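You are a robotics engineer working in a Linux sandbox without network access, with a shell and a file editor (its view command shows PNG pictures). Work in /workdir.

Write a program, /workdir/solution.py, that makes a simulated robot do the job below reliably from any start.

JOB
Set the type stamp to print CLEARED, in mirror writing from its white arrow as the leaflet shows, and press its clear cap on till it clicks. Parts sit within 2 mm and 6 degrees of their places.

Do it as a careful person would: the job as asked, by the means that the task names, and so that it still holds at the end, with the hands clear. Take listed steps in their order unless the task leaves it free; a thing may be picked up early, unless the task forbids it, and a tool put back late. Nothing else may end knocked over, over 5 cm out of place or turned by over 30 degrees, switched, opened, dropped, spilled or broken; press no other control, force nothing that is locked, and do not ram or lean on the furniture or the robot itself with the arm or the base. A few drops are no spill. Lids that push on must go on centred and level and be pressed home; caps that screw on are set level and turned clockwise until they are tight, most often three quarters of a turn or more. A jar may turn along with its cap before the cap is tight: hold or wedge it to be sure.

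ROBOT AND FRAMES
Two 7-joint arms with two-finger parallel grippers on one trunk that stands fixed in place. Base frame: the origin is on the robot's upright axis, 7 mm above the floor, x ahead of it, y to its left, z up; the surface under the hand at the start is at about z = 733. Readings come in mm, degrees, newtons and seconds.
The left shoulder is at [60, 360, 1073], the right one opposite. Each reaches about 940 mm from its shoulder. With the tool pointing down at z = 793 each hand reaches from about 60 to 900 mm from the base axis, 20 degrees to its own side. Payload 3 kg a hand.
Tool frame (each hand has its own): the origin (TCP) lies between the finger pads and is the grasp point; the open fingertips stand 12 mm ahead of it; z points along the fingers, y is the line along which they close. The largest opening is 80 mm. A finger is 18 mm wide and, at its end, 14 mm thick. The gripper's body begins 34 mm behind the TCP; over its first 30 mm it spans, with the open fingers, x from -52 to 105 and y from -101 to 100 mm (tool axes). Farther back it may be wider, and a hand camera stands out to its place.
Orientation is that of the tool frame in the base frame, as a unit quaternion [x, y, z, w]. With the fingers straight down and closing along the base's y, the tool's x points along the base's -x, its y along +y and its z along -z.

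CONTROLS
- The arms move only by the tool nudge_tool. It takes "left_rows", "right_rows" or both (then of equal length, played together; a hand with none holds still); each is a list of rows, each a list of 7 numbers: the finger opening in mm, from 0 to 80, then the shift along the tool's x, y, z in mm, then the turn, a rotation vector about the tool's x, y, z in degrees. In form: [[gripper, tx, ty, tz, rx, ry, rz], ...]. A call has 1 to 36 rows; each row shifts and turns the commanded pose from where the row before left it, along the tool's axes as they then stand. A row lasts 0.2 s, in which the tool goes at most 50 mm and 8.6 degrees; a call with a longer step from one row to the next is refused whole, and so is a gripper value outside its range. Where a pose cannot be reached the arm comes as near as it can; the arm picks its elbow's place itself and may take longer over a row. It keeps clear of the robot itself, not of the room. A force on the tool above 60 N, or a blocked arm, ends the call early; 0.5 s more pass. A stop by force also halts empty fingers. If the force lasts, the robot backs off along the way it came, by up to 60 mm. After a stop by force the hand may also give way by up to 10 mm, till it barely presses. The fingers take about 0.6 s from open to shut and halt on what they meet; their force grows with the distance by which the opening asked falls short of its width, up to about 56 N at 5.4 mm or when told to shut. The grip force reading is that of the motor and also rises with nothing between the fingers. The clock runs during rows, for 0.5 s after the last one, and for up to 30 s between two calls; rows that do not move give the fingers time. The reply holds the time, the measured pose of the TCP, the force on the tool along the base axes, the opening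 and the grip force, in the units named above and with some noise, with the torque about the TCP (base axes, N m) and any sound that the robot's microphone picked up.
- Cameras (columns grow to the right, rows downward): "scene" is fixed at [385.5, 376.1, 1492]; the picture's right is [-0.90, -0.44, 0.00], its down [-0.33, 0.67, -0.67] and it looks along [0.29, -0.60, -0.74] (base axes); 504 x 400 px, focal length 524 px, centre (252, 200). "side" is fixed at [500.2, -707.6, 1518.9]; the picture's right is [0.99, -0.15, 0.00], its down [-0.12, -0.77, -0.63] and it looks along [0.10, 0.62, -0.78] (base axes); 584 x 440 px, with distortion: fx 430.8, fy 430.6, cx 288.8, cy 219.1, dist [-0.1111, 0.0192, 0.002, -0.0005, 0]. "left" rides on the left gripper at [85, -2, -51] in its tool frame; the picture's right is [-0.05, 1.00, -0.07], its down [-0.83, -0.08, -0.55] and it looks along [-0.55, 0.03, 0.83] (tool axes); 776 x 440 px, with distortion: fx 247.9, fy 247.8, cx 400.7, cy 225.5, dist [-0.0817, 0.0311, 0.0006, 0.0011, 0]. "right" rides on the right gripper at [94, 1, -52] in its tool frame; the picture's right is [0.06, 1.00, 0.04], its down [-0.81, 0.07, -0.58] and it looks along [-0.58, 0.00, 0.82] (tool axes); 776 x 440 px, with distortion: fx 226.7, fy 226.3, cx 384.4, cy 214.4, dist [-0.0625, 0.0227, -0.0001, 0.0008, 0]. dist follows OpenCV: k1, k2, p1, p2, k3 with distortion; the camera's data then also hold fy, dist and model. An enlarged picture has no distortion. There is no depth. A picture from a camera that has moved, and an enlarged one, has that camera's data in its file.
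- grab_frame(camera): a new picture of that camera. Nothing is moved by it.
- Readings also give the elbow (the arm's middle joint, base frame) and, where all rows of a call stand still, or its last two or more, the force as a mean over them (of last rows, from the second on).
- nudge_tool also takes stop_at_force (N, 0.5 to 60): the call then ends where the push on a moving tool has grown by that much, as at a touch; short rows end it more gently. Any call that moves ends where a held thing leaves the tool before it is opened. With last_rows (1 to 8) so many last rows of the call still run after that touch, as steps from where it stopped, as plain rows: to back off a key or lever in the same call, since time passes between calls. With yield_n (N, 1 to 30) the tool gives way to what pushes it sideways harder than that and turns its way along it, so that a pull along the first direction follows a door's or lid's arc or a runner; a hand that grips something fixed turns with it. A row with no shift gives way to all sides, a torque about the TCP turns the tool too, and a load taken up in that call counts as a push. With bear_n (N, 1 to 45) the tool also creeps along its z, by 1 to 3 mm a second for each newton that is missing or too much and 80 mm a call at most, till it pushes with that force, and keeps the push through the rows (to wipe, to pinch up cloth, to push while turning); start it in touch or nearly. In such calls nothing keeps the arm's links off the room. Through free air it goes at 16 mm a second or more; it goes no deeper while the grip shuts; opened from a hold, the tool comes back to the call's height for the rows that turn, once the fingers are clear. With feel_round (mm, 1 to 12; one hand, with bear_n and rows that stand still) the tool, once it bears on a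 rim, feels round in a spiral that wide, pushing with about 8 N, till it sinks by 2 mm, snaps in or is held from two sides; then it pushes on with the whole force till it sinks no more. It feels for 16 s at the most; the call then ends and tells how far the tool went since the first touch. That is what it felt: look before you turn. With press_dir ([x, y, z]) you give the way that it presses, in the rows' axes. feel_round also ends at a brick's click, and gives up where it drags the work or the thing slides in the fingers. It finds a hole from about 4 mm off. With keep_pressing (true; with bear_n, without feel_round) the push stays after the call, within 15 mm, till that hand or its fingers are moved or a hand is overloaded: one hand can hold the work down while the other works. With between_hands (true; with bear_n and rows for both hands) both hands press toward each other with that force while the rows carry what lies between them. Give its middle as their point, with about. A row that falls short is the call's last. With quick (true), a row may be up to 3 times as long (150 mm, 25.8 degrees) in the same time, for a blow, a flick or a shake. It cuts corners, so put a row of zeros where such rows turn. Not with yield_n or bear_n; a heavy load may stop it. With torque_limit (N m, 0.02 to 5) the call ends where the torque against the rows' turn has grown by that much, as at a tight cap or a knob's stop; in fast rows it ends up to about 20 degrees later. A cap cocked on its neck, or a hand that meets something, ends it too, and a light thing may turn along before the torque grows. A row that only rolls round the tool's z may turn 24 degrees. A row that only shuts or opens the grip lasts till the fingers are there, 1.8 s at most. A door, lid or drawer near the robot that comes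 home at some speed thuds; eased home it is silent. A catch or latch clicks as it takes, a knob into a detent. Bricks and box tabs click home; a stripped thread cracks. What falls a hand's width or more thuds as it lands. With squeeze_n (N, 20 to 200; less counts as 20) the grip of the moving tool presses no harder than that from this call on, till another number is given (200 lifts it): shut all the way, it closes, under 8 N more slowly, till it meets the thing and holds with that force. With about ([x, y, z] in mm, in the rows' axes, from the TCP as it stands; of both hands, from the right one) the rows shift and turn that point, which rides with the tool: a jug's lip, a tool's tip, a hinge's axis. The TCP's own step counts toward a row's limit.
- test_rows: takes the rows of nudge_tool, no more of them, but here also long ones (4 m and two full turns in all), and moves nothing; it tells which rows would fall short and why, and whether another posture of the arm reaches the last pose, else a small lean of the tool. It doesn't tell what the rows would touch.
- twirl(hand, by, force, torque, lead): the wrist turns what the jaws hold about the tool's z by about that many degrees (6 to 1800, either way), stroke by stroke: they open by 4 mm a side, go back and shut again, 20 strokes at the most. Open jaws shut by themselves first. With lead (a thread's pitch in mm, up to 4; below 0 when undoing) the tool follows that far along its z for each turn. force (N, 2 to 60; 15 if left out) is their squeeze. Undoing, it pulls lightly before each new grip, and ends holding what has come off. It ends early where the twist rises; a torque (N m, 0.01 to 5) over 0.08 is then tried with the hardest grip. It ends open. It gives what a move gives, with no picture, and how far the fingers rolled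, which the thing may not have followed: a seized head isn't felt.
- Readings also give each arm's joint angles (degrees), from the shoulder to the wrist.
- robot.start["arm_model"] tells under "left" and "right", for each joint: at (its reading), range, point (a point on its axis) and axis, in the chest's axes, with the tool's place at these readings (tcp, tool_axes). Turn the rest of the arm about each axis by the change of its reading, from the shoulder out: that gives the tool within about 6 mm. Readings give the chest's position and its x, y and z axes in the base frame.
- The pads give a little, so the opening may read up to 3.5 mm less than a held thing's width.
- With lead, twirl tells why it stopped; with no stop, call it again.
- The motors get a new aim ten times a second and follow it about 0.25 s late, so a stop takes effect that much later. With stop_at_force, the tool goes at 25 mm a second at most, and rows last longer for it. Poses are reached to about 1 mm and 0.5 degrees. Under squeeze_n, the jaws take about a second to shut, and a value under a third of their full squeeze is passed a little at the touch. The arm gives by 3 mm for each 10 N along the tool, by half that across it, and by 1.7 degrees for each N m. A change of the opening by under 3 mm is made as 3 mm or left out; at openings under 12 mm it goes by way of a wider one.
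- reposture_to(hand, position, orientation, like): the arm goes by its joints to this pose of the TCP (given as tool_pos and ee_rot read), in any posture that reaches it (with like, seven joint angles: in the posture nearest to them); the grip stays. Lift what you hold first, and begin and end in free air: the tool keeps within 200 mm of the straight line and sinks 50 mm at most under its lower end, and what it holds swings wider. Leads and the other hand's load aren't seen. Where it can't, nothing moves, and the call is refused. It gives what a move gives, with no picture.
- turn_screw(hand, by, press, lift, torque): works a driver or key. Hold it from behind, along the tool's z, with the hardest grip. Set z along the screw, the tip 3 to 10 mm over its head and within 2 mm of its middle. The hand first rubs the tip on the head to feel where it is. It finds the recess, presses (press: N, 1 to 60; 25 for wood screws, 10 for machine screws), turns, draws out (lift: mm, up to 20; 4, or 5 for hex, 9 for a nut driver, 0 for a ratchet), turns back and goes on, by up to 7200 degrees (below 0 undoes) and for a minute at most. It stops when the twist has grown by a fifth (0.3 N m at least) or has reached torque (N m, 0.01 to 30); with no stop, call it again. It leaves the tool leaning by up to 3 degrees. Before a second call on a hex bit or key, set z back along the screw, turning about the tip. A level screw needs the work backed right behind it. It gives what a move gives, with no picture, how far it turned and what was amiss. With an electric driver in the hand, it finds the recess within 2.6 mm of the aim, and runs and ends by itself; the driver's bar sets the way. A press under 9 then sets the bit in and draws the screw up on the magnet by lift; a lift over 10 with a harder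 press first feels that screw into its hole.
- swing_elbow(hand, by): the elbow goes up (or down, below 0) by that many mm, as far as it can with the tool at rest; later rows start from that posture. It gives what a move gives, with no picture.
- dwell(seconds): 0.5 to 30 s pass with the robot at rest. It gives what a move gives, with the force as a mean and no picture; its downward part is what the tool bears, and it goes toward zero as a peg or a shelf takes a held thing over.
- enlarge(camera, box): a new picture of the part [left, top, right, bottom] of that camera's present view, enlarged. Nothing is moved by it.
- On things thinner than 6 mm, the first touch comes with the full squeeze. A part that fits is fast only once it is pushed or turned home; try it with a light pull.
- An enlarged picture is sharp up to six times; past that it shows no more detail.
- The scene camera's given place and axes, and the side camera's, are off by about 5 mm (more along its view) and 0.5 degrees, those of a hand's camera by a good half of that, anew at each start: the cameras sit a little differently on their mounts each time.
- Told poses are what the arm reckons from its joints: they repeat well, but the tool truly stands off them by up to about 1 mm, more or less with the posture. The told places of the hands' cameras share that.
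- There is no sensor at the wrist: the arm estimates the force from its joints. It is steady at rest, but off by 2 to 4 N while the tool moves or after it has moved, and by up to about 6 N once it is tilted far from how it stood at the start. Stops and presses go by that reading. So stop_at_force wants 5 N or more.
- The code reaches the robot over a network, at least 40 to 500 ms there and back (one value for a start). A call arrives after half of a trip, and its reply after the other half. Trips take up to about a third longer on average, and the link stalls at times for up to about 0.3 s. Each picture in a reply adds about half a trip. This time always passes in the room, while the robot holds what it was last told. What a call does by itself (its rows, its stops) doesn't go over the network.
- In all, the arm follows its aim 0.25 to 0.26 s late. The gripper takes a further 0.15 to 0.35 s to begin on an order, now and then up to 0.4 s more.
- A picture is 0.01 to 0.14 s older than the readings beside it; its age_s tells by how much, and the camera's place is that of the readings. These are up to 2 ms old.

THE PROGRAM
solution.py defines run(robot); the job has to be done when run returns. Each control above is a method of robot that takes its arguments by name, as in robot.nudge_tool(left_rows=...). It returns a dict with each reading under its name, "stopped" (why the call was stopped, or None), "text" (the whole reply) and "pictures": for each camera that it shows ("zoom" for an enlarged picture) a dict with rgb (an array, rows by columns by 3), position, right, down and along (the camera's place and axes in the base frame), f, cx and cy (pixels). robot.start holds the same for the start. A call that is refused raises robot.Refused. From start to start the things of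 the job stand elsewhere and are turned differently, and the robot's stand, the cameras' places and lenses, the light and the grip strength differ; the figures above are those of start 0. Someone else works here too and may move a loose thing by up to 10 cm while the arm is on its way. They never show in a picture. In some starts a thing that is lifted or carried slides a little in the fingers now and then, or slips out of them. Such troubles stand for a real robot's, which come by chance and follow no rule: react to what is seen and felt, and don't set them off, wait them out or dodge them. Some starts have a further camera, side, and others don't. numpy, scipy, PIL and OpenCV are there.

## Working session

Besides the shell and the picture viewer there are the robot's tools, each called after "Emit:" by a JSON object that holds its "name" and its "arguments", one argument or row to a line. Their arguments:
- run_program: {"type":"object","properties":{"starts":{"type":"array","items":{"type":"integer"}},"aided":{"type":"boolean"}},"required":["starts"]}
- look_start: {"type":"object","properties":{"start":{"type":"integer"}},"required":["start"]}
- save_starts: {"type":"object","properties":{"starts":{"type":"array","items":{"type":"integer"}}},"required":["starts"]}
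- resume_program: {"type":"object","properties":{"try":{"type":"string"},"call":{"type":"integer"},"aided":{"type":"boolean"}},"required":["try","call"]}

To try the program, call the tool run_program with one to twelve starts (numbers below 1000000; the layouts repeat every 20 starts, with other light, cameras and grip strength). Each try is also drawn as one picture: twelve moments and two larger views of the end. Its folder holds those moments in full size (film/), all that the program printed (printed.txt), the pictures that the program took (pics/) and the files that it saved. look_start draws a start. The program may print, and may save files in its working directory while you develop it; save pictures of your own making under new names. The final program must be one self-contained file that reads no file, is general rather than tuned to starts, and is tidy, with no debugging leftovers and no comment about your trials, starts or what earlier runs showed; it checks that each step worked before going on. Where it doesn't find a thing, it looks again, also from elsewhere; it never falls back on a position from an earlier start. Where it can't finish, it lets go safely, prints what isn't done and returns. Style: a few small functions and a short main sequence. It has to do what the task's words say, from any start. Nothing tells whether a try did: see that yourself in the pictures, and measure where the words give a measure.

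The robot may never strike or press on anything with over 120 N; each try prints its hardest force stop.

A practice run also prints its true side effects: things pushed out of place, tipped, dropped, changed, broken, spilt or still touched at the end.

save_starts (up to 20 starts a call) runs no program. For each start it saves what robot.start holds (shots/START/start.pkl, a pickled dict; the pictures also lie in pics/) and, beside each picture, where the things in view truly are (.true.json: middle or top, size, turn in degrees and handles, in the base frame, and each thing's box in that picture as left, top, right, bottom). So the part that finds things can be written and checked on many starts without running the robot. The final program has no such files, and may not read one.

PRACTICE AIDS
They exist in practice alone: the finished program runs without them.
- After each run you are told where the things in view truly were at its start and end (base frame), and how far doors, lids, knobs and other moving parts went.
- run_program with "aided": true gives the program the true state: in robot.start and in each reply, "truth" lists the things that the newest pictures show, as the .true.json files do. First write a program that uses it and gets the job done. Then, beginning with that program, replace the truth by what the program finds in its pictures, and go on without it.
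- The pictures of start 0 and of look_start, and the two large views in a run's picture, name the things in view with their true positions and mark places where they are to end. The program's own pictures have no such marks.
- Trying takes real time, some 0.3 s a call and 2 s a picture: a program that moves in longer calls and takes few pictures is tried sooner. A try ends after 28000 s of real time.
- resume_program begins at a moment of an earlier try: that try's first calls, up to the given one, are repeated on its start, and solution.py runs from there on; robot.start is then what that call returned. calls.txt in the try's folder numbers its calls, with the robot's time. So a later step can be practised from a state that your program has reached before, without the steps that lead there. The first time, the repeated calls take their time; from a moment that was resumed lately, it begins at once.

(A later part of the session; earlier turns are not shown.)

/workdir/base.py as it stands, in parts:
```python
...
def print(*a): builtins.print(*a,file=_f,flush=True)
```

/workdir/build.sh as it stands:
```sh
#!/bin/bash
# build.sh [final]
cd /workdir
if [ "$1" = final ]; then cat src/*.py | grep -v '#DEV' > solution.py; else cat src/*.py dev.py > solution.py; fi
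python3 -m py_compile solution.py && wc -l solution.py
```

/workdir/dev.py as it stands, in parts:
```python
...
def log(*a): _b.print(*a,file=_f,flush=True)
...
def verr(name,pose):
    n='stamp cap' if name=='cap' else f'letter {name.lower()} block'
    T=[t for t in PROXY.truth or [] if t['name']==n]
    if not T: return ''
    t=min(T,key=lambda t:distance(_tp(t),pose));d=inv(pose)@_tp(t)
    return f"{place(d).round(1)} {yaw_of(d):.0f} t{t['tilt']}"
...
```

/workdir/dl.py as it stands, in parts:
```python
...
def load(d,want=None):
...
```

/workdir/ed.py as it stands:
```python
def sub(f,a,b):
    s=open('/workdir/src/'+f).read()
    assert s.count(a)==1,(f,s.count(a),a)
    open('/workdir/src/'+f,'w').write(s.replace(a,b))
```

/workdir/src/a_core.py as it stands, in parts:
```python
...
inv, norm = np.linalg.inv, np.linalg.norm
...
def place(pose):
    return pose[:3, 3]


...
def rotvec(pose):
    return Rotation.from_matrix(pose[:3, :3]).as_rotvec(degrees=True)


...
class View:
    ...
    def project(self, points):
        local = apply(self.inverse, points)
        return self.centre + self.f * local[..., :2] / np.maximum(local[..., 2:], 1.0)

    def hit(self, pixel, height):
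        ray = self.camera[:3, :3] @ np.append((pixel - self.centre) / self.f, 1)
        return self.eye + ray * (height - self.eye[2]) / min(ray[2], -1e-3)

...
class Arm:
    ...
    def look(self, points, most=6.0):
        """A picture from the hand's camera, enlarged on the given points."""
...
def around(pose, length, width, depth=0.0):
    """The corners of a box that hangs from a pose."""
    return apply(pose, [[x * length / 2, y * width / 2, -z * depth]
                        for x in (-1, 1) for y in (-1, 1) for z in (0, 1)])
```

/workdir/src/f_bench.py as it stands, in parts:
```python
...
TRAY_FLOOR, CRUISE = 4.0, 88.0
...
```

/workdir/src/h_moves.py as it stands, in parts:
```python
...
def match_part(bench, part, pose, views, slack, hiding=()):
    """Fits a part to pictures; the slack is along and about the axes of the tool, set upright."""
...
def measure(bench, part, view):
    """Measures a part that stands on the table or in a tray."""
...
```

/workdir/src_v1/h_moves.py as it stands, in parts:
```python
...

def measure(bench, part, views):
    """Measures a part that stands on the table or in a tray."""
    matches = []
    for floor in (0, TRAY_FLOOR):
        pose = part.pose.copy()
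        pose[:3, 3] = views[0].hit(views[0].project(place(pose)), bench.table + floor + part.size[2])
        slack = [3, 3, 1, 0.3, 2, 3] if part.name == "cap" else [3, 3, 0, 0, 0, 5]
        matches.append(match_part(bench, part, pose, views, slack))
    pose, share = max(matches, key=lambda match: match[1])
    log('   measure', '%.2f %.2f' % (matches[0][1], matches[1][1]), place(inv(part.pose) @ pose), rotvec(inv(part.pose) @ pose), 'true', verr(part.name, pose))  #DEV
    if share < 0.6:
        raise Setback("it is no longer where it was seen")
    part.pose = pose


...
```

```bash
cd /workdir && cat src/g_plan.py src/h_moves.py
```

```text
# ---------------------------------------------------------------- choosing grips

FINGER, GAP = (18, 14), 2.2


def grip_width(part, grip):
    return abs(grip[1, :3]) @ part.size


def finger_room(part, grip, others):
    """How far the open fingers stay from the other parts; a grip is a part's pose in the tool's frame."""
    middle = grip_width(part, grip) / 2 + GAP + FINGER[1] / 2
    tips = np.concatenate([apply(part.pose @ inv(grip) @ shift(y=y), grid(*FINGER, 1.0)) for y in (-middle, middle)])
    gaps = [norm(np.maximum(abs(apply(inv(other.pose), tips)[..., :2]) - other.size[:2] / 2, 0), axis=-1).min()
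            for other in others if distance(other.pose, part.pose) > 10]
    return min(gaps + [4.0])


def squared(grip):
    """A grip once the closing fingers have turned the part's faces to their pads."""
    face = grip[:3, abs(grip[1, :3]).argmax()]
    grip = turn(*np.degrees(np.cross(face, [0, np.sign(face[1]), 0]))) @ grip
    return shift(y=-grip[1, 3]) @ grip


def lean(grip):
    return np.degrees(np.arccos(min(1, abs(grip[:3, :3]).max(1).min())))


def grip_at(part, yaw, offset, leaning):
    return inv(turn(z=yaw) @ shift(offset, 0, -3 if part.name == "cap" else 1) @ DOWN @ turn(*leaning))


def seating_grips(part):
    """Grips across the holder. On a block, the fingers keep a little to the side of the empty sockets."""
    aside = 0 if part.name == "cap" else 1.5
    return [grip_at(part, yaw, way * aside * (2.3 if tilt else 1), (0, tilt, 0))
            for yaw, way in ((180, 1), (0, -1)) for tilt in (0, -10, 10)]


def carrying_grips(part):
    tilts = [(0, 0, 0), (0, -12, 0), (0, 12, 0)]
    if part.name == "cap":
        choices = (0, 180), (0, -12, 12, -25, 25), tilts + [(-6, 0, 0), (6, 0, 0)]
    else:
        choices = (0, 90, 180, 270), (0, -3, 3, -6, 6), tilts + [(-8, 0, 0), (8, 0, 0), (0, 0, -15), (0, 0, 15)]
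    return [grip_at(part, *choice) for choice in product(*choices)]


def ways_to_seat(bench, part, others):
    """The ways to take a part straight to the next seat, as (cost, arm, grip, seat), the best first."""
    ways = []
    for arm, grip, yaw in product(bench.arms, seating_grips(part), (0, 180) if part.name == "cap" else (0,)):
        seat = bench.seat(bench.filled) @ turn(z=yaw)
        tools = part.pose @ inv(grip), bench.holder @ seat @ inv(grip)
        if all(bench.allows(arm, tool) for tool in tools) and (room := finger_room(part, grip, others)) > 1.5:
            strain = max(0, *(arm.stretch(tool) - REACH + 40 for tool in tools)) / 10
            ways.append((strain + lean(grip) + grip[0, 0] + (arm is not bench.arm) - room, arm, grip, seat))
    return sorted(ways, key=lambda way: way[0])


def free_spots(bench):
    """Places in front of the kit, those first where the table is seen to be bare."""
    front = bench.beside_holder(-190, 0)
    view = bench.hover(front, 200, ahead=10).look(around(front, 260, 460))
    spots = [bench.beside_holder(-ahead, left) for ahead in (170, 220) for left in (0, 70, -70, 140, -140)]

    def clutter(spot):
        plan = np.log(view.sample(view.rgb, apply(spot, grid(130, 130, 2.0))) + 10)
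        return abs(blur(plan, 1) - blur(plan, 3)).max()
    log('   clutter', np.array([clutter(spot) for spot in spots]))  #DEV
    return sorted((spot for spot in spots if all(distance(spot, part.pose) > 70 for part in bench.loose)),
                  key=lambda spot: max(clutter(spot), 0.08))


def way_round(bench, part):
    """An arm, a grip and a place on the table from which the part can then go straight to its seat."""
    rooms = [(finger_room(part, grip, bench.loose), grip) for grip in carrying_grips(part)]
    holds = [(abs(grip[0, 3]) / 4 + lean(grip) / 3 - room, arm, grip) for room, grip in rooms for arm in bench.arms
             if room > 0.3 and bench.allows(arm, part.pose @ inv(grip))]
    for spot, (_, arm, grip) in product(free_spots(bench), sorted(holds, key=lambda hold: hold[0])[:12]):
        for swing in sorted(range(-180, 180, 20), key=abs):
            rest = level(place(spot) + UP * part.size[2], yaw_of(part.pose) + swing)
            if bench.allows(arm, rest @ inv(squared(grip))) and all(
                    ways_to_seat(bench, Part(part.name, rest @ turn(z=error), part.size), []) for error in (-15, 0, 15)):
                return arm, grip, rest
    raise Setback("neither hand can get at it")


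# ---------------------------------------------------------------- handling parts

def match_part(bench, part, pose, views, slack, hiding=()):
    """Fits a part to pictures; the slack is along and about the axes of the tool, set upright."""
    frame = level(place(pose), yaw_of(bench.arm.tool @ DOWN))
    own, sights = inv(frame) @ pose, []
    for view in views:
        boxes = [*hiding, *bench.obstacles(view)[:5]]
        sights += (cap_sights(view, pose, bench.scale, boxes) if part.name == "cap"
                   else block_sights(view, part.name, pose, bench.scale, boxes))
    frame, share = align(frame, [(view, image, apply(own, edges)) for view, image, edges in sights], slack, (3, 1.5, 0.7))
    return frame @ own, share


def measure(bench, part, view):
    """Measures a part that stands on the table or in a tray."""
    matches = []
    for floor in (0, TRAY_FLOOR):
        pose = part.pose.copy()
        pose[:3, 3] = view.hit(view.project(place(pose)), bench.table + floor + part.size[2])
        slack = [3, 3, 1, 0.3, 2, 3] if part.name == "cap" else [3, 3, 0, 0, 0, 5]
        matches.append(match_part(bench, part, pose, [view], slack))
    pose, share = max(matches, key=lambda match: match[1])
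    log('   measure', '%.2f %.2f' % (matches[0][1], matches[1][1]), place(inv(part.pose) @ pose), rotvec(inv(part.pose) @ pose), 'true', verr(part.name, pose))  #DEV
    if share < 0.6:
        raise Setback("it is no longer where it was seen")
    part.pose = pose


def read_again(bench, block, grip, view):
    """Makes sure of a block's letter, and that its neighbours leave room for the fingers."""
    seen = loose_blocks(bench, [view], block.pose[2, 3])
    same = [other for other in seen if other.name == block.name and distance(other.pose, block.pose) < 8
            and abs(yaw_of(inv(other.pose) @ block.pose)) < 20]
    if not same:
        raise Setback("it is no longer where it was seen")
    block.pose = same[0].pose
    newcomers = [other for other in seen if all(distance(other.pose, known.pose) > 8 for known in bench.loose)]
    if finger_room(block, grip, newcomers) < 0.3:
        raise Setback("there is no room for the fingers")


def pick(bench, arm, part, grip):
    """Looks at a part from close by, and grips it."""
    bench.use(arm)
    arm.jaws = grip_width(part, grip) + (14 if part.name == "cap" else 2 * GAP)
    bench.travel_askew(arm, shift(z=60) @ part.pose @ inv(grip))
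    wide = arm.look(around(part.pose, *part.size + (70, 70, 0)))
    if part.name != "cap":
        read_again(bench, part, grip, wide)
    measure(bench, part, wide)
    bench.travel(arm, shift(z=60) @ part.pose @ inv(grip))
    arm.go(shift(z=24) @ part.pose @ inv(grip), stride=15)
    close = arm.look(around(part.pose, *part.size + (25, 25, 0)))
    measure(bench, part, close)
    old = part.pose  #DEV
    part.pose, _ = match_part(bench, part, part.pose, [wide, close], [3, 3, 2, 0, 2 * (part.name == "cap"), 3])
    log('   both %.2f' % _, place(inv(old) @ part.pose), rotvec(inv(old) @ part.pose), 'true', verr(part.name, part.pose))  #DEV
    goal = part.pose @ inv(grip)
    arm.go(shift(z=21) @ goal)
    arm.line_up(goal)
    if arm.sink(goal[2, 3], stride=2):
        raise Setback("the fingers met something")
    arm.set_jaws(0, squeeze_n=SQUEEZE)
    width = grip_width(part, squared(grip))
    if abs(arm.opening + 1 - width) > 2.5:
        arm.set_jaws(max(arm.opening, width) + 2 * GAP)
        raise Setback("the fingers did not get it")
    bench.load, bench.grip = part, squared(inv(arm.tool) @ part.pose)
    bench.loose.remove(part)
    check_grip(bench, resting=True)


def check_grip(bench, resting=False):
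    """Measures how the load sits in the fingers.

    One picture hardly tells a block's slide along the tool from one across it: in the air the
    slide is taken to be downward, while for a part that rests on something the height is known.
    """
    arm, part = bench.arm, bench.load
    view = arm.look(around(arm.tool @ bench.grip, *part.size + (16, 16, 6)))
    if part.name == "cap":
        slack = [3, 0.5, 0.2, 0.2, 1, 1] if resting else [3, 0.5, 2, 0.2, 3, 1]
        slides = [shift(), shift(5), shift(-5), shift(z=5), turn(y=6), turn(y=-6)]
    elif resting:
        slack, slides = [3, 0.3, 0, 0.1, 0.1, 0.3], [shift(), shift(4), shift(-4)]
    else:
        slack, slides = [0, 0.3, 3, 0.1, 0.1, 0.3], [shift(), shift(z=3), shift(z=6), shift(z=-3)]
    for slide in slides:
        found, share = match_part(bench, part, arm.tool @ slide @ bench.grip, [view], slack)
        log('   grip', int(resting), '%.2f' % share, place(inv(arm.tool) @ found) - place(bench.grip), rotvec(inv(arm.tool) @ found @ inv(bench.grip)), 'true', verr(part.name, found))  #DEV
        if share > 0.6:
            bench.grip = inv(arm.tool) @ found
            return
    raise Setback("it does not sit well in the fingers")


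def let_go(bench):
    bench.load = None
    bench.arm.set_jaws(bench.arm.opening + 7)
    bench.arm.rise(60)


def put_down(bench, rest):
    arm, part = bench.arm, bench.load
    bench.travel(arm, shift(z=60) @ rest @ inv(bench.grip))
    with suppress(Setback):
        check_grip(bench)
    height = (rest @ inv(bench.grip))[2, 3]
    if not arm.sink(height + 10, stride=4):
        arm.sink(height - 6)
    let_go(bench)
    part.pose = rest
    bench.loose.append(part)


def lower_into(bench, seat):
    """Lowers the load into its seat; where it meets the rim, it feels its way in with a light push."""
    arm, depth = bench.arm, DEPTH * bench.scale

    def above(height, along=0.0):
        return bench.holder @ shift(along, 0, height) @ seat @ inv(bench.grip)

    for along in (0, 0, 1.3, -1.3, 0):
        if not bench.allows(arm, above(0), leeway=5):
            raise Setback("the holder has moved")
        bench.travel_askew(arm, above(45))
        if not (askew := track_holder(bench)):
            find_holder(bench)
            continue
        bench.travel(arm, above(45))
        check_grip(bench)
        if arm.go(above(40, along), above(depth + 9, along), stride=3, stop_at_force=TOUCH) or not track_holder(bench, askew):
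            continue
        arm.go(above(depth + 7, along))
        arm.line_up(above(depth, along))
        log('   lined', place(inv(bench.holder @ seat) @ arm.tool @ bench.grip))  #DEV
        arm.sink(above(-4)[2, 3])
        log('  lowered', along, place(inv(bench.holder @ seat) @ arm.tool @ bench.grip), rotvec(inv(bench.holder @ seat) @ arm.tool @ bench.grip), arm.reading[arm.name + '_ft_force'], 'call', len(PROXY.calls))  #DEV
        if above(0.4 * depth)[2, 3] < arm.tool[2, 3] < above(depth + 3)[2, 3]:
            arm.bear(4, wiggle=1.4)
            arm.sink(above(-4)[2, 3])
            log('  felt', place(inv(bench.holder @ seat) @ arm.tool @ bench.grip)); EVENTS.append('f' + bench.load.name)  #DEV
        if arm.tool[2, 3] < above(0.4 * depth)[2, 3]:
            return
        EVENTS.append('rim ' + bench.load.name)  #DEV
    raise Setback("it does not go into its seat")


def seated_height(bench, part, seat):
    """How far above its seat a part is seen to stand."""
    if not track_holder(bench):
        find_holder(bench)
    pose = bench.holder @ seat
    view = bench.arm.look(around(pose, *part.size + (25, 25, 0)))
    hiding = [(bench.holder @ shift(z=(BLOCK[2] - DEPTH - WOOD_TOP) * bench.scale), HOLDER)]
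    found, share = max((match_part(bench, part, shift(z=z) @ pose, [view], [0.1, 0.5, 3, 0, 0, 1], hiding)
                        for z in (0, 4, 8)), key=lambda match: match[1])
    log('  seated', part.name, '%.2f' % share, place(inv(pose) @ found), 'true', verr(part.name, pose))  #DEV
    if share < 0.6:
        raise Setback("it is not in its seat")
    return found[2, 3] - pose[2, 3]


def press(bench, seat, forces):
    """Presses on the middle of a seated part with the shut fingers, harder and harder until it clicks."""
    arm = bench.arm
    top = bench.holder @ seat @ inv(shift(*-place(bench.grip)) @ bench.grip)
    arm.jaws = 0.0
    bench.travel(arm, shift(z=50) @ top)
    arm.sink(top[2, 3] + 32, stride=5)
    arm.line_up(top)
    arm.sink(top[2, 3] + 6)
    for force in forces:
        arm.bear(force)
        log('  press', force, place(inv(top) @ arm.tool), arm.reading[arm.name + '_ft_force'], arm.clicked)  #DEV
        if arm.clicked:
            break
    arm.rise(60)
    arm.set_jaws(50)


# ---------------------------------------------------------------- the job

def bring(bench, name):
    """Takes a part to the next seat, by way of the table if need be."""
    if not any(part.name == name for part in bench.loose):
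        search(bench, name)
    parts = [part for part in bench.loose if part.name == name]
    part = min(parts, key=lambda part: min([way[0] for way in ways_to_seat(bench, part, bench.loose)] + [99]))
    bench.haunts = [part.pose]
    if not ways_to_seat(bench, part, bench.loose):
        arm, grip, rest = way_round(bench, part)
        log(' relay', name, arm.name, 'lean %.0f' % lean(grip), place(rest), yaw_of(rest)); EVENTS.append('relay ' + name)  #DEV
        pick(bench, arm, part, grip)
        put_down(bench, rest)
    _, arm, grip, seat = ways_to_seat(bench, part, bench.loose)[0]
    log(' direct', name, arm.name, '%.0f lean %.0f' % (grip[0, 0], lean(grip)), 'call', len(PROXY.calls))  #DEV
    pick(bench, arm, part, grip)
    arm.clicked = False
    lower_into(bench, seat)
    let_go(bench)
    return part, seat


def set_letter(bench, letter):
    block, seat = bring(bench, letter)
    if seated_height(bench, block, seat) > 1.2:
        press(bench, seat, [12])
        if seated_height(bench, block, seat) > 1.8:
            raise Setback("it does not go down into its socket")
    bench.filled += 1


def put_cap_on(bench):
    cap, seat = bring(bench, "cap")
    if seated_height(bench, cap, seat) > 5.5:
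        raise Setback("it rests on the frame")
    for _ in range(3):
        press(bench, seat, [15, 25, 35, 45, 45])
        if seated_height(bench, cap, seat) < 2 and bench.arm.clicked:
            return
    raise Setback("it did not click")


def recover(bench):
    """Frees the hand after a setback and forgets what may have moved."""
    bench.haunts.append(bench.arm.tool)
    bench.loose = []
    bench.arm.play([bench.arm.aim] * 5)
    if bench.load and bench.arm.opening > 8:
        yaw = yaw_of(turn(z=180) @ DOWN @ bench.grip)
        put_down(bench, level(place(free_spots(bench)[0]) + UP * bench.load.size[2], yaw))
    bench.load = None


def achieve(bench, task, step, *arguments):
    for _ in range(4):
        try:
            return step(bench, *arguments)
        except Setback as setback:
            trouble = f"{task}: {setback}"
            log('SETBACK', trouble, 'call', len(PROXY.calls)); EVENTS.append(f'{trouble} @{len(PROXY.calls)}')  #DEV
        recover(bench)
    raise Setback(trouble)


def run(robot):
    bench = Bench(robot)
    try:
        for arm in bench.arms:
            achieve(bench, "finding the kit", take_bearings, arm)
        for letter in WORD:
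            achieve(bench, f"setting {letter}", set_letter, letter)
        bench.haunts = []
        achieve(bench, "putting the cap on", put_cap_on)
    except Setback as setback:
        print(f"Not done: {setback}.")
    bench.arm.park()
```

```bash
cd /workdir && cat src/dev.py; cat lo.sh st.py calls.py dl.py ed.py; ls; ls runs | tail -20
```

```text
#!/bin/bash
# compact insertion log
for r in "$@"; do echo "== $r"; grep -E "felt|direct|relay|lined|lowered|SETB|press|seated cap|STOP|EXTRA" runs/$r/out.txt | sed -E 's/ +/ /g; s/\[ /[/g; s/ \]/]/g' | awk '/lined/{l=$2" "$3; next} /lowered/{print "   a="$2, l"] ->", $3,$4,$5, $6,$7,$8, $NF; next} {print}' | cut -c1-110; done
import re,glob,sys,numpy as np
num=lambda s:[float(x) for x in re.findall(r'-?\d+\.?\d*',s)]
R=[]
for pat in sys.argv[1:]:
  for d in sorted(glob.glob(f'runs/{pat}*')):
    out=[]
    for l in open(d+'/out.txt'):
        if l.startswith(' direct'): w=l.split();name,arm,g=w[1],w[2][0],w[3];first=True
        if 'lowered' in l and first:
            v=num(l.split('[')[1]);ok=v[2]<4;first=False
            out.append(f"{name}{arm}{'B' if g=='1' else ''}{'+' if ok else '-'}({v[0]:.1f},{v[1]:.1f})");R.append((name=='cap',g=='1',arm=='l',ok,*v[:2]))
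    print(d[9:],' '.join(out))
R=np.array(R,float)
for nm,m in (('blockA',(R[:,0]==0)&(R[:,1]==0)),('blockB',(R[:,0]==0)&(R[:,1]==1)),('cap',R[:,0]==1)):
    r=R[m];print(nm,len(r),'ok %.2f'%r[:,3].mean(),'ok mean',r[r[:,3]==1,4:].mean(0).round(2),'fail mean',r[r[:,3]==0,4:].mean(0).round(2))
import pickle,sys,numpy as np
start,calls=pickle.load(open(f'/workdir/runs/{sys.argv[1]}/log.pkl','rb'))
for i in range(int(sys.argv[2]),min(int(sys.argv[3]),len(calls))+1):
    n,k,r,t=calls[i-1]
    if n!='nudge_tool': print(i,n,t[8:]);continue
    h='left' if 'left_rows' in k else 'right';rows=np.array(k[h+'_rows'])
    print(i,t[8:],h[0],len(rows),round(rows[0,0],1),rows[:,1:].sum(0).round(1).tolist(),{a:b for a,b in k.items() if 'rows' not in a},r['t'],r[h+'_tool_pos'],'F',r[h+'_ft_force'],'op',r[h+'_opening'],(r['stopped'] or '')[11:75],[ (x['centre'],x['yaw'],x['tilt']) for x in r.get('truth',[]) if len(sys.argv)>4 and sys.argv[4] in x['name']])
import pickle,glob,os,json,numpy as np
from PIL import Image
from mont import mont
np.set_printoptions(precision=2,suppress=True,linewidth=200)
exec(''.join(open(f).read() for f in sorted(glob.glob('/workdir/src/*.py'))))
def toolof(r,n):
    p=shift(*r[n+'_tool_pos']);p[:3,:3]=Rotation.from_quat(r[n+'_ee_rot']).as_matrix();return p
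def load(d,want=None):
    start,calls=pickle.load(open(f'/workdir/runs/{d}/log.pkl','rb'))
    files=sorted(glob.glob(f'/workdir/runs/{d}/pics/*zoom.png'),key=lambda f:int(os.path.basename(f).split('_')[0]));out=[];last=start;k=0
    for i,(n,a,r,tag) in enumerate(calls):
        if n=='enlarge':
            if k<len(files) and (want is None or want(tag,i+1)):
                p=dict(r['pictures']['zoom']);p['rgb']=np.array(Image.open(files[k]).convert('RGB'))
                v=View(p,toolof(last,a['camera']),np.zeros(6));v.tag=tag;v.arm=a['camera'];v.truth=r.get('truth');v.opening=last[v.arm+'_opening'];v.n=i+1;v.file=files[k];out.append(v)
            k+=1
        elif 'left_tool_pos' in r: last=r
    return out
def tpose(t): return level([*t['centre'][:2],t['foot_top_z'][1]],t['yaw'])
def th(T,n): return [t for t in T if t['name']==n]
def truth0(s):
    T={}
    for f in glob.glob(f'/workdir/shots/{s%20}/pics/*.true.json'):
        for t in json.load(open(f))['things']: T[(t['name'],tuple(t['centre']))]=t
    return list(T.values())
def draw(v,segs=(),col=(0,255,0),im=None,text=None):
    im=np.ascontiguousarray(v.rgb.astype(np.uint8)) if im is None else im
    if len(segs):
        for a,b in np.clip(v.project(np.array(segs)),-3000,3000):
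            cv2.line(im,tuple((a*16).astype(int)),tuple((b*16).astype(int)),col,1,cv2.LINE_AA,4)
    if text: cv2.putText(im,text,(5,25),0,.8,(0,0,255),2)
    return im
def sub(f,a,b):
    s=open('/workdir/src/'+f).read()
    assert s.count(a)==1,(f,s.count(a),a)
    open('/workdir/src/'+f,'w').write(s.replace(a,b))
__pycache__
a1.py
a2.py
a3.py
a4.py
a5.py
a6.py
base.py
build.sh
cal.pkl
calls.py
dev.py
dl.py
e1.py
e2.py
e3.py
e4.py
e5.py
e6.py
e7.py
e8.py
e9.py
ed.py
lo.sh
mont.py
over.pkl
pics
runs
shots
solution.py
src
src_v1
st.py
start0
t1.py
t10.py
t11.py
t12.py
t13.py
t2.py
t3.py
t4.py
t5.py
t6.py
t7.py
t8.py
t9.py
tab.py
vis0.py
013_start9
014_start9
015_start25
015_start26
015_start27
015_start28
015_start30
015_start31
015_start32
015_start33
015_start34
015_start35
015_start38
015_start39
016_start25
016_start30
016_start31
016_start32
016_start35
016_start39cat: src/dev.py: No such file or directory
```

```bash
cd /workdir && cat dev.py; for r in 25 32 35 31; do echo == $r; grep -B4 "no longer" runs/016_start$r/out.txt | sed -E 's/ +/ /g' | cut -c1-200; done
```

```text
import pickle as _pk, builtins as _b, traceback as _tb, sys as _sys, time as _time
np.set_printoptions(precision=2,suppress=True,linewidth=200)
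_f=open('out.txt','w')
def log(*a): _b.print(*a,file=_f,flush=True)
class Proxy:
    def __init__(s,r): s.r=r;s.start=r.start;s.Refused=r.Refused;s.calls=[];s.tag='';s.truth=r.start.get('truth')
    def __getattr__(s,n):
        def f(**k):
            r=getattr(s.r,n)(**k)
            st='>'.join(x.name for x in _tb.extract_stack()[:-1] if x.filename==f.__code__.co_filename)
            s.calls.append((n,k,r,s.tag or st))
            if 'truth' in r: s.truth=r['truth']
            if r.get('stopped') and 'changed by as much' not in r['stopped'] and 'feel_round' not in k: log('  STOP',len(s.calls),st,r['stopped'])
            ex={a:b for a,b in r.items() if a not in s.start and not any(w in a for w in('allow','stopped','mean','times','went'))}
            if ex and n!='enlarge': log('  EXTRA',len(s.calls),ex)
            return r
        return f
    def dump(s):
        for n,k,r,t in s.calls:
            r['pictures']={c:{a:b for a,b in p.items() if a!='rgb'} for c,p in r.get('pictures',{}).items()}
        _pk.dump((s.start,s.calls),open('log.pkl','wb'))
EVENTS=[]
def _tp(t): return level([*t['centre'][:2],t['foot_top_z'][1]],t['yaw'])
def verr(name,pose):
    n='stamp cap' if name=='cap' else f'letter {name.lower()} block'
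    T=[t for t in PROXY.truth or [] if t['name']==n]
    if not T: return ''
    t=min(T,key=lambda t:distance(_tp(t),pose));d=inv(pose)@_tp(t)
    return f"{place(d).round(1)} {yaw_of(d):.0f} t{t['tilt']}"
_run=run
def run(robot):
    global PROXY
    PROXY=Proxy(robot)
    if 'left' not in PROXY.start.get('pictures',{}):
        PROXY.start=dict(PROXY.start,pictures={c:robot.grab_frame(camera=c)['pictures'][c] for c in ('left','right')})
        PROXY.start.setdefault('arm_model',{'left':{'point':[[60,360,0]]},'right':{'point':[[60,-360,0]]}})
    try: _run(PROXY)
    except Exception:
        log(_tb.format_exc());EVENTS.append('CRASH '+_tb.format_exc().splitlines()[-1])
    finally:
        PROXY.dump();print('; '.join(EVENTS))
== 25
 seated E 1.00 [-0.02 -0.15 -0.45] true [0.4 0.2 0.8] 0 t0
 direct A right -1 lean 0 call 131
 measure 0.92 0.92 [ 0.81 -3.38 -4.13] [ 0. 0. -1.91] true [-0.4 3.9 4.2] 1 t0
 measure 0.57 0.48 [3.59 0.7 0. ] [0. 0. 1.03] true [-4. 3.2 4.2] -0 t0
SETBACK setting A: it is no longer where it was seen call 138
 search A [698.55 47.06 736.37] DBPEAR
 direct A right -1 lean 0 call 144
 measure 0.90 0.83 [ 0.72 -3.33 -4.02] [ 0. 0. -1.76] true [-0.5 3.7 4.2] 1 t0
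 measure 0.51 0.36 [3.63 0.62 0. ] [ 0. 0. -0.69] true [-4.2 3.1 4.2] 1 t0
SETBACK setting A: it is no longer where it was seen call 149
--
 search R [ 511.67 -105.91 736.37] R
 direct R right -1 lean 0 call 276
 measure 0.93 0.91 [ 0.79 -3.4 -4.02] [ 0. 0. -1.79] true [-0.2 3.3 4.2] -0 t0
 measure 0.41 0.42 [-4.47 -0.25 4. ] [ 0. 0. -10.35] true [3.6 4.3 0.2] 10 t0
SETBACK setting R: it is no longer where it was seen call 281
 search R [631.68 89.01 736.37] DRPBE
 direct R right -1 lean 0 call 287
 measure 0.94 0.88 [ 0.75 -3.47 -4.02] [ 0. 0. -1.73] true [-0.2 3.4 4.2] -0 t0
 measure 0.39 0.33 [0.79 0.16 0. ] [0. 0. 2.2] true [-0.8 3.3 4.2] -2 t0
SETBACK setting R: it is no longer where it was seen call 292
--
 seated R 0.98 [ 0.01 -0.33 -0.11] true [-0.5 -0.6 0.2] 0 t0
 direct E right -1 lean 10 call 326
 measure 0.98 0.85 [ 0.96 3.07 -3.42] [0. 0. 0.2] true [-0.6 -2.7 3.6] -0 t0
 measure 0.44 0.28 [5.25 1.24 0. ] [0. 0. 9.67] true [-6.4 -2.9 3.6] -10 t0
SETBACK setting E: it is no longer where it was seen call 331
 search E [738.82 31.19 736.97] BEPD
 direct E right -1 lean 10 call 337
 measure 1.00 0.86 [ 1.22 3.52 -4.02] [0. 0. 0.21] true [-0.6 -2.4 3.6] -0 t0
 measure 0.28 0.34 [-6.83 -0.6 4. ] [0. 0. 4.77] true [ 6. -2.3 -0.4] -5 t0
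SETBACK setting E: it is no longer where it was seen call 342
 search E [737.9 31.21 736.97] BEPD
 direct E right -1 lean 10 call 348
 measure 0.98 0.86 [ 0.96 3.54 -4.02] [0. 0. 4.23] true [-0.6 -2.3 3.6] -0 t0
 measure 0.49 0.49 [ 0.98 -2.84 0. ] [0. 0. 0.12] true [-1.6 0.6 3.6] -0 t0
SETBACK setting E: it is no longer where it was seen call 353
 search E [737.75 31.05 736.97] EBPD
 direct E right -1 lean 10 call 359
 measure 1.00 0.88 [ 1.24 3.55 -4.02] [0. 0. 0.13] true [-0.7 -2.8 3.6] -0 t0
 measure 0.44 0.28 [5.34 1.42 0. ] [0. 0. 6.8] true [-6.5 -3.5 3.6] -7 t0
SETBACK setting E: it is no longer where it was seen call 364
== 32
 search C [650.27 260.69 751.37] EBCDPLERA
 direct C left -1 lean 0 call 36
 measure 0.95 0.95 [ 0.88 -3.19 -3.95] [ 0. 0. -1.99] true [-1.8 2.8 3.6] -2 t0
 measure 0.39 0.39 [-0.81 0.01 0. ] [0. 0. 3.81] true [-0.8 2.8 3.6] -6 t0
SETBACK setting C: it is no longer where it was seen call 41
--
 seated C 1.00 [ 0. -0.17 0.23] true [ 1.2 -0.3 -0.2] 0 t0
 direct L left -1 lean 0 call 71
 measure 0.90 0.90 [ 0.47 3.7 -4.24] [0. 0. 1.33] true [-0.1 -3.5 3.9] 1 t0
 measure 0.28 0.30 [-4.33 -0.79 4. ] [ 0. 0. -2.89] true [ 4.4 -2.5 -0.1] 4 t0
SETBACK setting L: it is no longer where it was seen call 76
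 search L [658.97 243.05 751.08] BDELPERA
 direct L left -1 lean 0 call 82
 measure 0.92 0.90 [ 0.41 3.51 -3.95] [0. 0. 1.33] true [ 0.3 -3.5 3.9] 1 t0
 measure 0.48 0.26 [5.19 0.61 0. ] [0. 0. 0.94] true [-5. -4.1 3.9] -0 t0
SETBACK setting L: it is no longer where it was seen call 87
--
 seated R 1.00 [-0.02 0.29 -0.24] true [ 0.6 0.4 -0. ] -0 t0
 direct E left -1 lean 0 call 226
 measure 0.89 0.89 [ 0.74 3.42 -4.11] [0. 0. 2.23] true [-0.3 -2.4 4.1] -0 t0
 measure 0.37 0.32 [ 0.24 -2.7 0. ] [0. 0. 1.39] true [-0.5 0.3 4.1] -2 t0
SETBACK setting E: it is no longer where it was seen call 231
 search E [590.55 300.58 750.91] DPEB
 direct E left -1 lean 0 call 237
 measure 0.91 0.88 [ 0.7 3.29 -3.95] [0. 0. 2.15] true [-0. -2.5 4.1] -0 t0
 measure 0.38 0.29 [-0.79 -0.43 0. ] [0. 0. 7.06] true [ 0.5 -2.1 4.1] -7 t0
SETBACK setting E: it is no longer where it was seen call 242
== 35
 seated C 1.00 [ 0.01 -0.22 0.59] true [-0.2 -0.3 1. ] 0 t0
 direct L left -1 lean 0 call 61
 measure 0.92 0.88 [ 0.82 3.26 -3.84] [0. 0. 2.07] true [-0.7 -3.1 5.2] -0 t0
 measure 0.44 0.57 [-2.19 -3.79 4. ] [ 0. 0. -2.41] true [1.4 0.8 1.2] 2 t0
SETBACK setting L: it is no longer where it was seen call 66
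--
 seated L 1.00 [-0.01 -0.35 -0.88] true [-0.5 -0.3 0.7] -0 t0
 direct E left -1 lean 0 call 99
 measure 0.95 0.94 [ 0.6 3.21 -3.73] [0. 0. 3.97] true [-1. -3.7 4.9] 0 t0
 measure 0.38 0.28 [ 4.55 -0.34 0. ] [0. 0. 0.57] true [-5.5 -3.3 4.9] -1 t0
SETBACK setting E: it is no longer where it was seen call 104
--
 seated E 1.00 [-0.02 -0.21 -0.5 ] true [-0.7 0.2 0.7] 0 t0
 direct A left -1 lean 0 call 139
 measure 0.97 0.92 [ 0.47 3.34 -4.09] [ 0. 0. -0.3] true [-1.2 -3.5 4.9] -1 t0
 measure 0.49 0.44 [ 3.15 -0.63 0. ] [ 0. 0. -0.32] true [-4.3 -2.9 4.9] -0 t0
SETBACK setting A: it is no longer where it was seen call 144
 search A [669.77 198.03 735.67] DPRABE
 direct A left -1 lean 0 call 150
 measure 0.95 0.92 [ 0.45 3.29 -4.07] [ 0. 0. -0.26] true [-0.9 -3.3 4.9] -1 t0
 measure 0.57 0.38 [ 3.73 -0.59 0. ] [ 0. 0. -1.44] true [-4.5 -2.8 4.9] 1 t0
SETBACK setting A: it is no longer where it was seen call 155
== 31
 seated C 1.00 [ 0.01 -0.28 -0.31] true [-0.1 -0.6 0.3] 0 t0
 direct L left -1 lean 0 call 81
 measure 0.94 0.87 [ 0.64 3.18 -3.79] [0. 0. 3.66] true [-1. -3.4 4.9] -1 t0
 measure 0.24 0.39 [-2.02 -1.15 4. ] [ 0. 0. -2.85] true [ 1.1 -2.2 0.9] 2 t0
SETBACK setting L: it is no longer where it was seen call 86
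```

```bash
cd /workdir
python3 - <<'E'
from ed import sub
sub('h_moves.py','''def measure(bench, part, view):
    """Measures a part that stands on the table or in a tray."""
    matches = []
    for floor in (0, TRAY_FLOOR):
        pose = part.pose.copy()
        pose[:3, 3] = view.hit(view.project(place(pose)), bench.table + floor + part.size[2])
        slack = [3, 3, 1, 0.3, 2, 3] if part.name == "cap" else [3, 3, 0, 0, 0, 5]
        matches.append(match_part(bench, part, pose, [view], slack))
    pose, share = max(matches, key=lambda match: match[1])
''','''def measure(bench, part, views):
    """Measures a part that stands on the table or in a tray; it takes two pictures to tell which."""
    slack = [3, 3, 2, 0.3, 2, 3] if part.name == "cap" else [3, 3, 2 * len(views) - 2, 0, 0, 5]
    matches = []
    for floor in (0, TRAY_FLOOR):
        pose = part.pose.copy()
        pose[:3, 3] = views[0].hit(views[0].project(place(pose)), bench.table + floor + part.size[2])
        matches.append(match_part(bench, part, pose, views, slack))
    pose, _ = max(matches, key=lambda match: match[1])
    _, share = match_part(bench, part, pose, views[-1:], [0.3, 0.3, 0, 0, 0, 0.3])
''')
sub('h_moves.py','measure(bench, part, wide)','measure(bench, part, [wide])')
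sub('h_moves.py','''    close = arm.look(around(part.pose, *part.size + (25, 25, 0)))
    measure(bench, part, close)
    old = part.pose  #DEV
    part.pose, _ = match_part(bench, part, part.pose, [wide, close], [3, 3, 2, 0, 2 * (part.name == "cap"), 3])
    log('   both %.2f' % _, place(inv(old) @ part.pose), rotvec(inv(old) @ part.pose), 'true', verr(part.name, part.pose))  #DEV
''','''    measure(bench, part, [wide, arm.look(around(part.pose, *part.size + (25, 25, 0)))])
''')
E
./build.sh; cat runs/016_start39/out.txt | sed -E 's/ +/ /g' | cut -c1-220 | head -30; python3 calls.py 016_start39 44 58 "letter c" | cut -c1-330; ls runs/016_start39/pics | head -40; ./lo.sh 016_start25 | head -60
```

```text
1188 solution.py
 search C [662.63 149.43 733.19] PALEEDBCR
 direct C left -1 lean 0 call 36
 measure 0.95 0.93 [ 0.91 -2.99 -4. ] [0. 0. 0.46] true [-1. 2.5 4.8] -2 t0
 measure 0.71 0.93 [-1.02 2.57 4. ] [ 0. 0. -2.27] true [ 0.1 -0.1 0.8] -0 t0
 both 0.93 [ 0.28 0.06 -0.21] [0. 0. 0.52] true [-0.2 -0.2 1. ] -1 t0
 grip 1 0.82 [-0.24 0.08 -0. ] [ 0.04 -0.02 -0.1 ] true [-0.5 -0.4 1. ] -1 t0
 holder 1.00 [-0.24 -0.25 0. ] -0.02
 STOP 53 run>run>achieve>set_letter>bring>lower_into>travel>go>play stopped in row 7 (left hand): the held thing left the tool; the commanded pose is now the measured one
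SETBACK setting C: the hand was stopped on its way call 53
 search C [630.01 160.08 733.19] LDPAEEBR
 search C [700. -83.4 733.19] LAE
 search C [662.3 149.52 733.19] PLEAEDBR
 search C [676.21 -39.97 733.19] LRAPE
 search C [648.38 339.01 733.19] EDEBPRL
 search C [ 690.13 -229.46 733.19] 
 search C [492.75 137.07 733.19] LE
 search C [506.67 -52.42 733.19] L
 search C [478.84 326.56 733.19] EL
 search C [ 520.58 -241.91 733.19] 
SETBACK setting C: it was not found call 107
 search C [630.01 160.08 733.19] LAPEDEBR
 search C [700. -83.4 733.19] LAE
 search C [ 520.3 -241.2 733.19] 
 search C [662.3 149.52 733.19] PDALEEBR
 search C [676.21 -39.97 733.19] LARPE
 search C [648.38 339.01 733.19] DEEPBRL
 search C [ 690.13 -229.46 733.19] 
 search C [492.75 137.07 733.19] LE
 search C [506.67 -52.42 733.19] L
 search C [478.84 326.56 733.19] EL
44 achieve>set_letter>bring>pick>line_up>play l 1 22.4 [-0.3, -0.2, 1.0, -0.1, 0.0, 0.2] {} 85.6 [628.2, 160.1, 778.0] F [1.0, -0.3, -1.0] op 22.7  [([629.0, 160.0, 746.0], -10.0, 0)]
45 achieve>set_letter>bring>pick>line_up>play l 1 22.4 [0.3, 0.1, 1.0, -0.1, 0.0, -0.1] {} 86.6 [628.3, 160.0, 777.0] F [1.1, -0.9, -0.2] op 22.7  [([629.0, 160.0, 746.0], -10.0, 0)]
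46 achieve>set_letter>bring>pick>line_up>play l 1 22.4 [0.4, 0.2, 1.0, -0.1, 0.0, -0.1] {} 87.7 [627.3, 160.9, 776.0] F [0.0, -1.0, 0.0] op 22.7  [([629.0, 160.0, 746.0], -10.0, 0)]
47 achieve>set_letter>bring>pick>line_up>play l 1 22.4 [-0.3, -0.3, 1.0, -0.1, 0.0, -0.1] {} 88.7 [627.5, 160.7, 775.1] F [0.1, -1.2, -1.2] op 22.7  [([629.0, 160.0, 746.0], -10.0, 0)]
48 achieve>set_letter>bring>pick>sink>go>play l 10 22.4 [-0.1, -0.0, 17.1, -0.0, -0.0, -0.0] {'stop_at_force': 7.0} 91.5 [627.4, 160.3, 757.8] F [1.7, -0.4, 1.7] op 22.7  [([629.0, 160.0, 746.0], -10.0, 0)]
49 achieve>set_letter>bring>pick>set_jaws>play l 1 0.0 [0.0, -0.0, 0.0, -0.0, -0.0, -0.0] {'squeeze_n': 40.0} 93.0 [627.5, 160.6, 758.0] F [0.0, -1.1, 1.1] op 17.0  [([629.0, 160.0, 746.0], -10.0, 0)]
50 enlarge achieve>set_letter>bring>pick>check_grip>look
51 achieve>set_letter>bring>lower_into>travel_askew>travel>go>play l 19 0.0 [-57.2, -244.2, -63.0, -0.0, -0.1, -27.9] {} 98.2 [700.2, -82.7, 818.8] F [1.1, -0.9, 0.7] op 17.0  [([702.0, -82.0, 807.0], 18.0, 0)]
52 enlarge achieve>set_letter>bring>lower_into>track_holder>look
53 achieve>set_letter>bring>lower_into>travel>go>play l 13 0.0 [0.3, -0.0, 0.0, 0.0, 0.0, 80.0] {} 100.6 [700.0, -83.4, 819.7] F [-0.9, -0.7, 0.8] op 0.0 row 7 (left hand): the held thing left the tool; the commanded p [([694.0, -85.0, 767.0], -22.0, 85)]
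54 achieve>recover>play l 5 0.0 [0.0, 0.0, -0.0, 0.0, -0.0, -0.0] {} 102.5 [700.0, -83.2, 819.6] F [-0.3, -1.5, 1.0] op 0.0  [([693.0, -85.0, 766.0], -23.0, 90)]
55 achieve>set_letter>bring>search>hover>travel>go>play l 10 0.0 [103.2, 231.0, -108.8, 0.3, 0.1, -14.1] {} 105.3 [630.0, 160.6, 929.1] F [0.7, 0.5, 0.6] op 0.0  [([693.0, -85.0, 766.0], -23.0, 90)]
56 enlarge achieve>set_letter>bring>search>find_blocks>look
57 enlarge achieve>set_letter>bring>search>find_blocks>look
58 enlarge achieve>set_letter>bring>search>find_blocks>look
000_left.json
000_left.png
000_right.json
000_right.png
000_scene.json
000_scene.png
000_side.json
000_side.png
003_zoom.json
003_zoom.png
006_zoom.json
006_zoom.png
008_zoom.json
008_zoom.png
011_zoom.json
011_zoom.png
013_zoom.json
013_zoom.png
016_zoom.json
016_zoom.png
018_zoom.json
018_zoom.png
023_zoom.json
023_zoom.png
026_zoom.json
026_zoom.png
028_zoom.json
028_zoom.png
031_zoom.json
031_zoom.png
033_zoom.json
033_zoom.png
036_zoom.json
036_zoom.png
038_zoom.json
038_zoom.png
041_zoom.json
041_zoom.png
042_zoom.json
042_zoom.png
== 016_start25
 relay C right lean 0 [511.16 -106.12 756.9] 148.0
 direct C right -1 lean 0 call 54
   a=0 [-0.2 -0.11] -> [-0.08 -0.19 7.8] [-0.12 -0.24 0.14] 72
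 felt [-0.16 0.1 0.2]
 direct L left -1 lean 0 call 78
   a=0 [0.1 0.17] -> [-0.26 -0.02 8.75] [-0. -0.05 -0.22] 99
 felt [-0.26 -0.02 0.45]
 direct E left -1 lean 0 call 105
   a=0 [-0.32 0.41] -> [-0.73 0. 0.42] [0.38 0.04 -0.03] 127
 direct A right -1 lean 0 call 131
SETBACK setting A: it is no longer where it was seen call 138
 direct A right -1 lean 0 call 144
SETBACK setting A: it is no longer where it was seen call 149
 direct A right -1 lean 0 call 155
   a=0 [-0.03 0.15] -> [-0.76 0.18 6.12] [-0.14 -0.36 -0.01] 180
 felt [-0.59 -0.09 6.12]
   a=0 [0.26 -0.24] -> [-0.41 -0.41 6.95] [0.05 0.03 0.09] 194
 felt [-0.15 -0.26 6.84]
   a=1.3 [1.09 -0.03] -> [0.66 -0.35 6.92] [-0.02 -0.43 -0.34] 204
 felt [0.56 -0.38 6.92]
   a=-1.3 [-1.9 0.16] -> [-1.97 -0.37 6.9] [-0.07 0.04 -0.13] 219
 felt [-1.99 -0.69 6.9]
   a=0 [0.47 -0.03] -> [-0.02 -0.15 6.21] [0.4 -0.13 -0.07] 234
 felt [-0.88 -0.49 5.8]
SETBACK setting A: it does not go into its seat call 236
 direct A right -1 lean 0 call 245
   a=0 [-0.14 0.04] -> [-0.31 -0.52 0.59] [-0.15 0.11 -0.02] 267
 direct R right -1 lean 0 call 276
SETBACK setting R: it is no longer where it was seen call 281
 direct R right -1 lean 0 call 287
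SETBACK setting R: it is no longer where it was seen call 292
 direct R right -1 lean 0 call 298
   a=0 [0.17 0.17] -> [0.69 -0.64 0.23] [-0.28 0.12 -0.1] 322
 direct E right -1 lean 10 call 326
SETBACK setting E: it is no longer where it was seen call 331
 direct E right -1 lean 10 call 337
SETBACK setting E: it is no longer where it was seen call 342
 direct E right -1 lean 10 call 348
SETBACK setting E: it is no longer where it was seen call 353
 direct E right -1 lean 10 call 359
SETBACK setting E: it is no longer where it was seen call 364
```

```bash
cd /workdir && grep -n "def measure" -A16 src/h_moves.py && cat mont.py && python3 - <<'E'
from dl import *
V=load('016_start39',lambda t,n:56<=n<=70)
for v in V: print(v.n,v.file,v.project(np.array([[693,-85,766.]])))
E
```

```text
17:def measure(bench, part, views):
18-    """Measures a part that stands on the table or in a tray; it takes two pictures to tell which."""
19-    slack = [3, 3, 2, 0.3, 2, 3] if part.name == "cap" else [3, 3, 2 * len(views) - 2, 0, 0, 5]
20-    matches = []
21-    for floor in (0, TRAY_FLOOR):
22-        pose = part.pose.copy()
23-        pose[:3, 3] = views[0].hit(views[0].project(place(pose)), bench.table + floor + part.size[2])
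24-        matches.append(match_part(bench, part, pose, views, slack))
25-    pose, _ = max(matches, key=lambda match: match[1])
26-    _, share = match_part(bench, part, pose, views[-1:], [0.3, 0.3, 0, 0, 0, 0.3])
27-    log('   measure', '%.2f %.2f' % (matches[0][1], matches[1][1]), place(inv(part.pose) @ pose), rotvec(inv(part.pose) @ pose), 'true', verr(part.name, pose))  #DEV
28-    if share < 0.6:
29-        raise Setback("it is no longer where it was seen")
30-    part.pose = pose
31-
32-
33-def read_again(bench, block, grip, view):
import sys
from PIL import Image
def mont(files,out,cols=3,scale=1):
    ims=[Image.open(f) if isinstance(f,str) else Image.fromarray(f) for f in files]
    if scale!=1: ims=[i.resize((int(i.width*scale),int(i.height*scale)),Image.LANCZOS) for i in ims]
    w=max(i.width for i in ims);h=max(i.height for i in ims)
    W=Image.new('RGB',(w*cols,h*((len(ims)+cols-1)//cols)))
    for k,i in enumerate(ims): W.paste(i,(w*(k%cols),h*(k//cols)))
    W.save(out)
if __name__=='__main__':
    mont(sys.argv[3:],'pics/m.png',int(sys.argv[1]),float(sys.argv[2]))
56 /workdir/runs/016_start39/pics/070_zoom.png [[203.85 512.55]]
57 /workdir/runs/016_start39/pics/071_zoom.png [[-189.6   513.09]]
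58 /workdir/runs/016_start39/pics/072_zoom.png [[-83.97 256.07]]
59 /workdir/runs/016_start39/pics/073_zoom.png [[-562.07  254.89]]
61 /workdir/runs/016_start39/pics/075_zoom.png [[594.75 409.85]]
62 /workdir/runs/016_start39/pics/076_zoom.png [[192.69 410.88]]
63 /workdir/runs/016_start39/pics/078_zoom.png [[639.46  53.2 ]]
64 /workdir/runs/016_start39/pics/079_zoom.png [[119.17  54.71]]
66 /workdir/runs/016_start39/pics/081_zoom.png [[193.21 469.47]]
67 /workdir/runs/016_start39/pics/082_zoom.png [[-199.28  469.74]]
68 /workdir/runs/016_start39/pics/083_zoom.png [[-100.77  170.91]]
69 /workdir/runs/016_start39/pics/084_zoom.png [[-578.82  172.32]]
```

```bash
cd /workdir && python3 mont.py 2 1 runs/016_start39/pics/075_zoom.png runs/016_start39/pics/079_zoom.png; ls runs/016_start39 runs/016_start39/film
```

```text
runs/016_start39:
calls.txt
film
film.png
log.pkl
out.txt
pics
printed.txt
solution.py

runs/016_start39/film:
00_0s.png
01_26s.png
02_54s.png
03_76s.png
04_93s.png
05_111s.png
06_142s.png
07_169s.png
08_201s.png
09_240s.png
10_283s.png
11_323s.png
```

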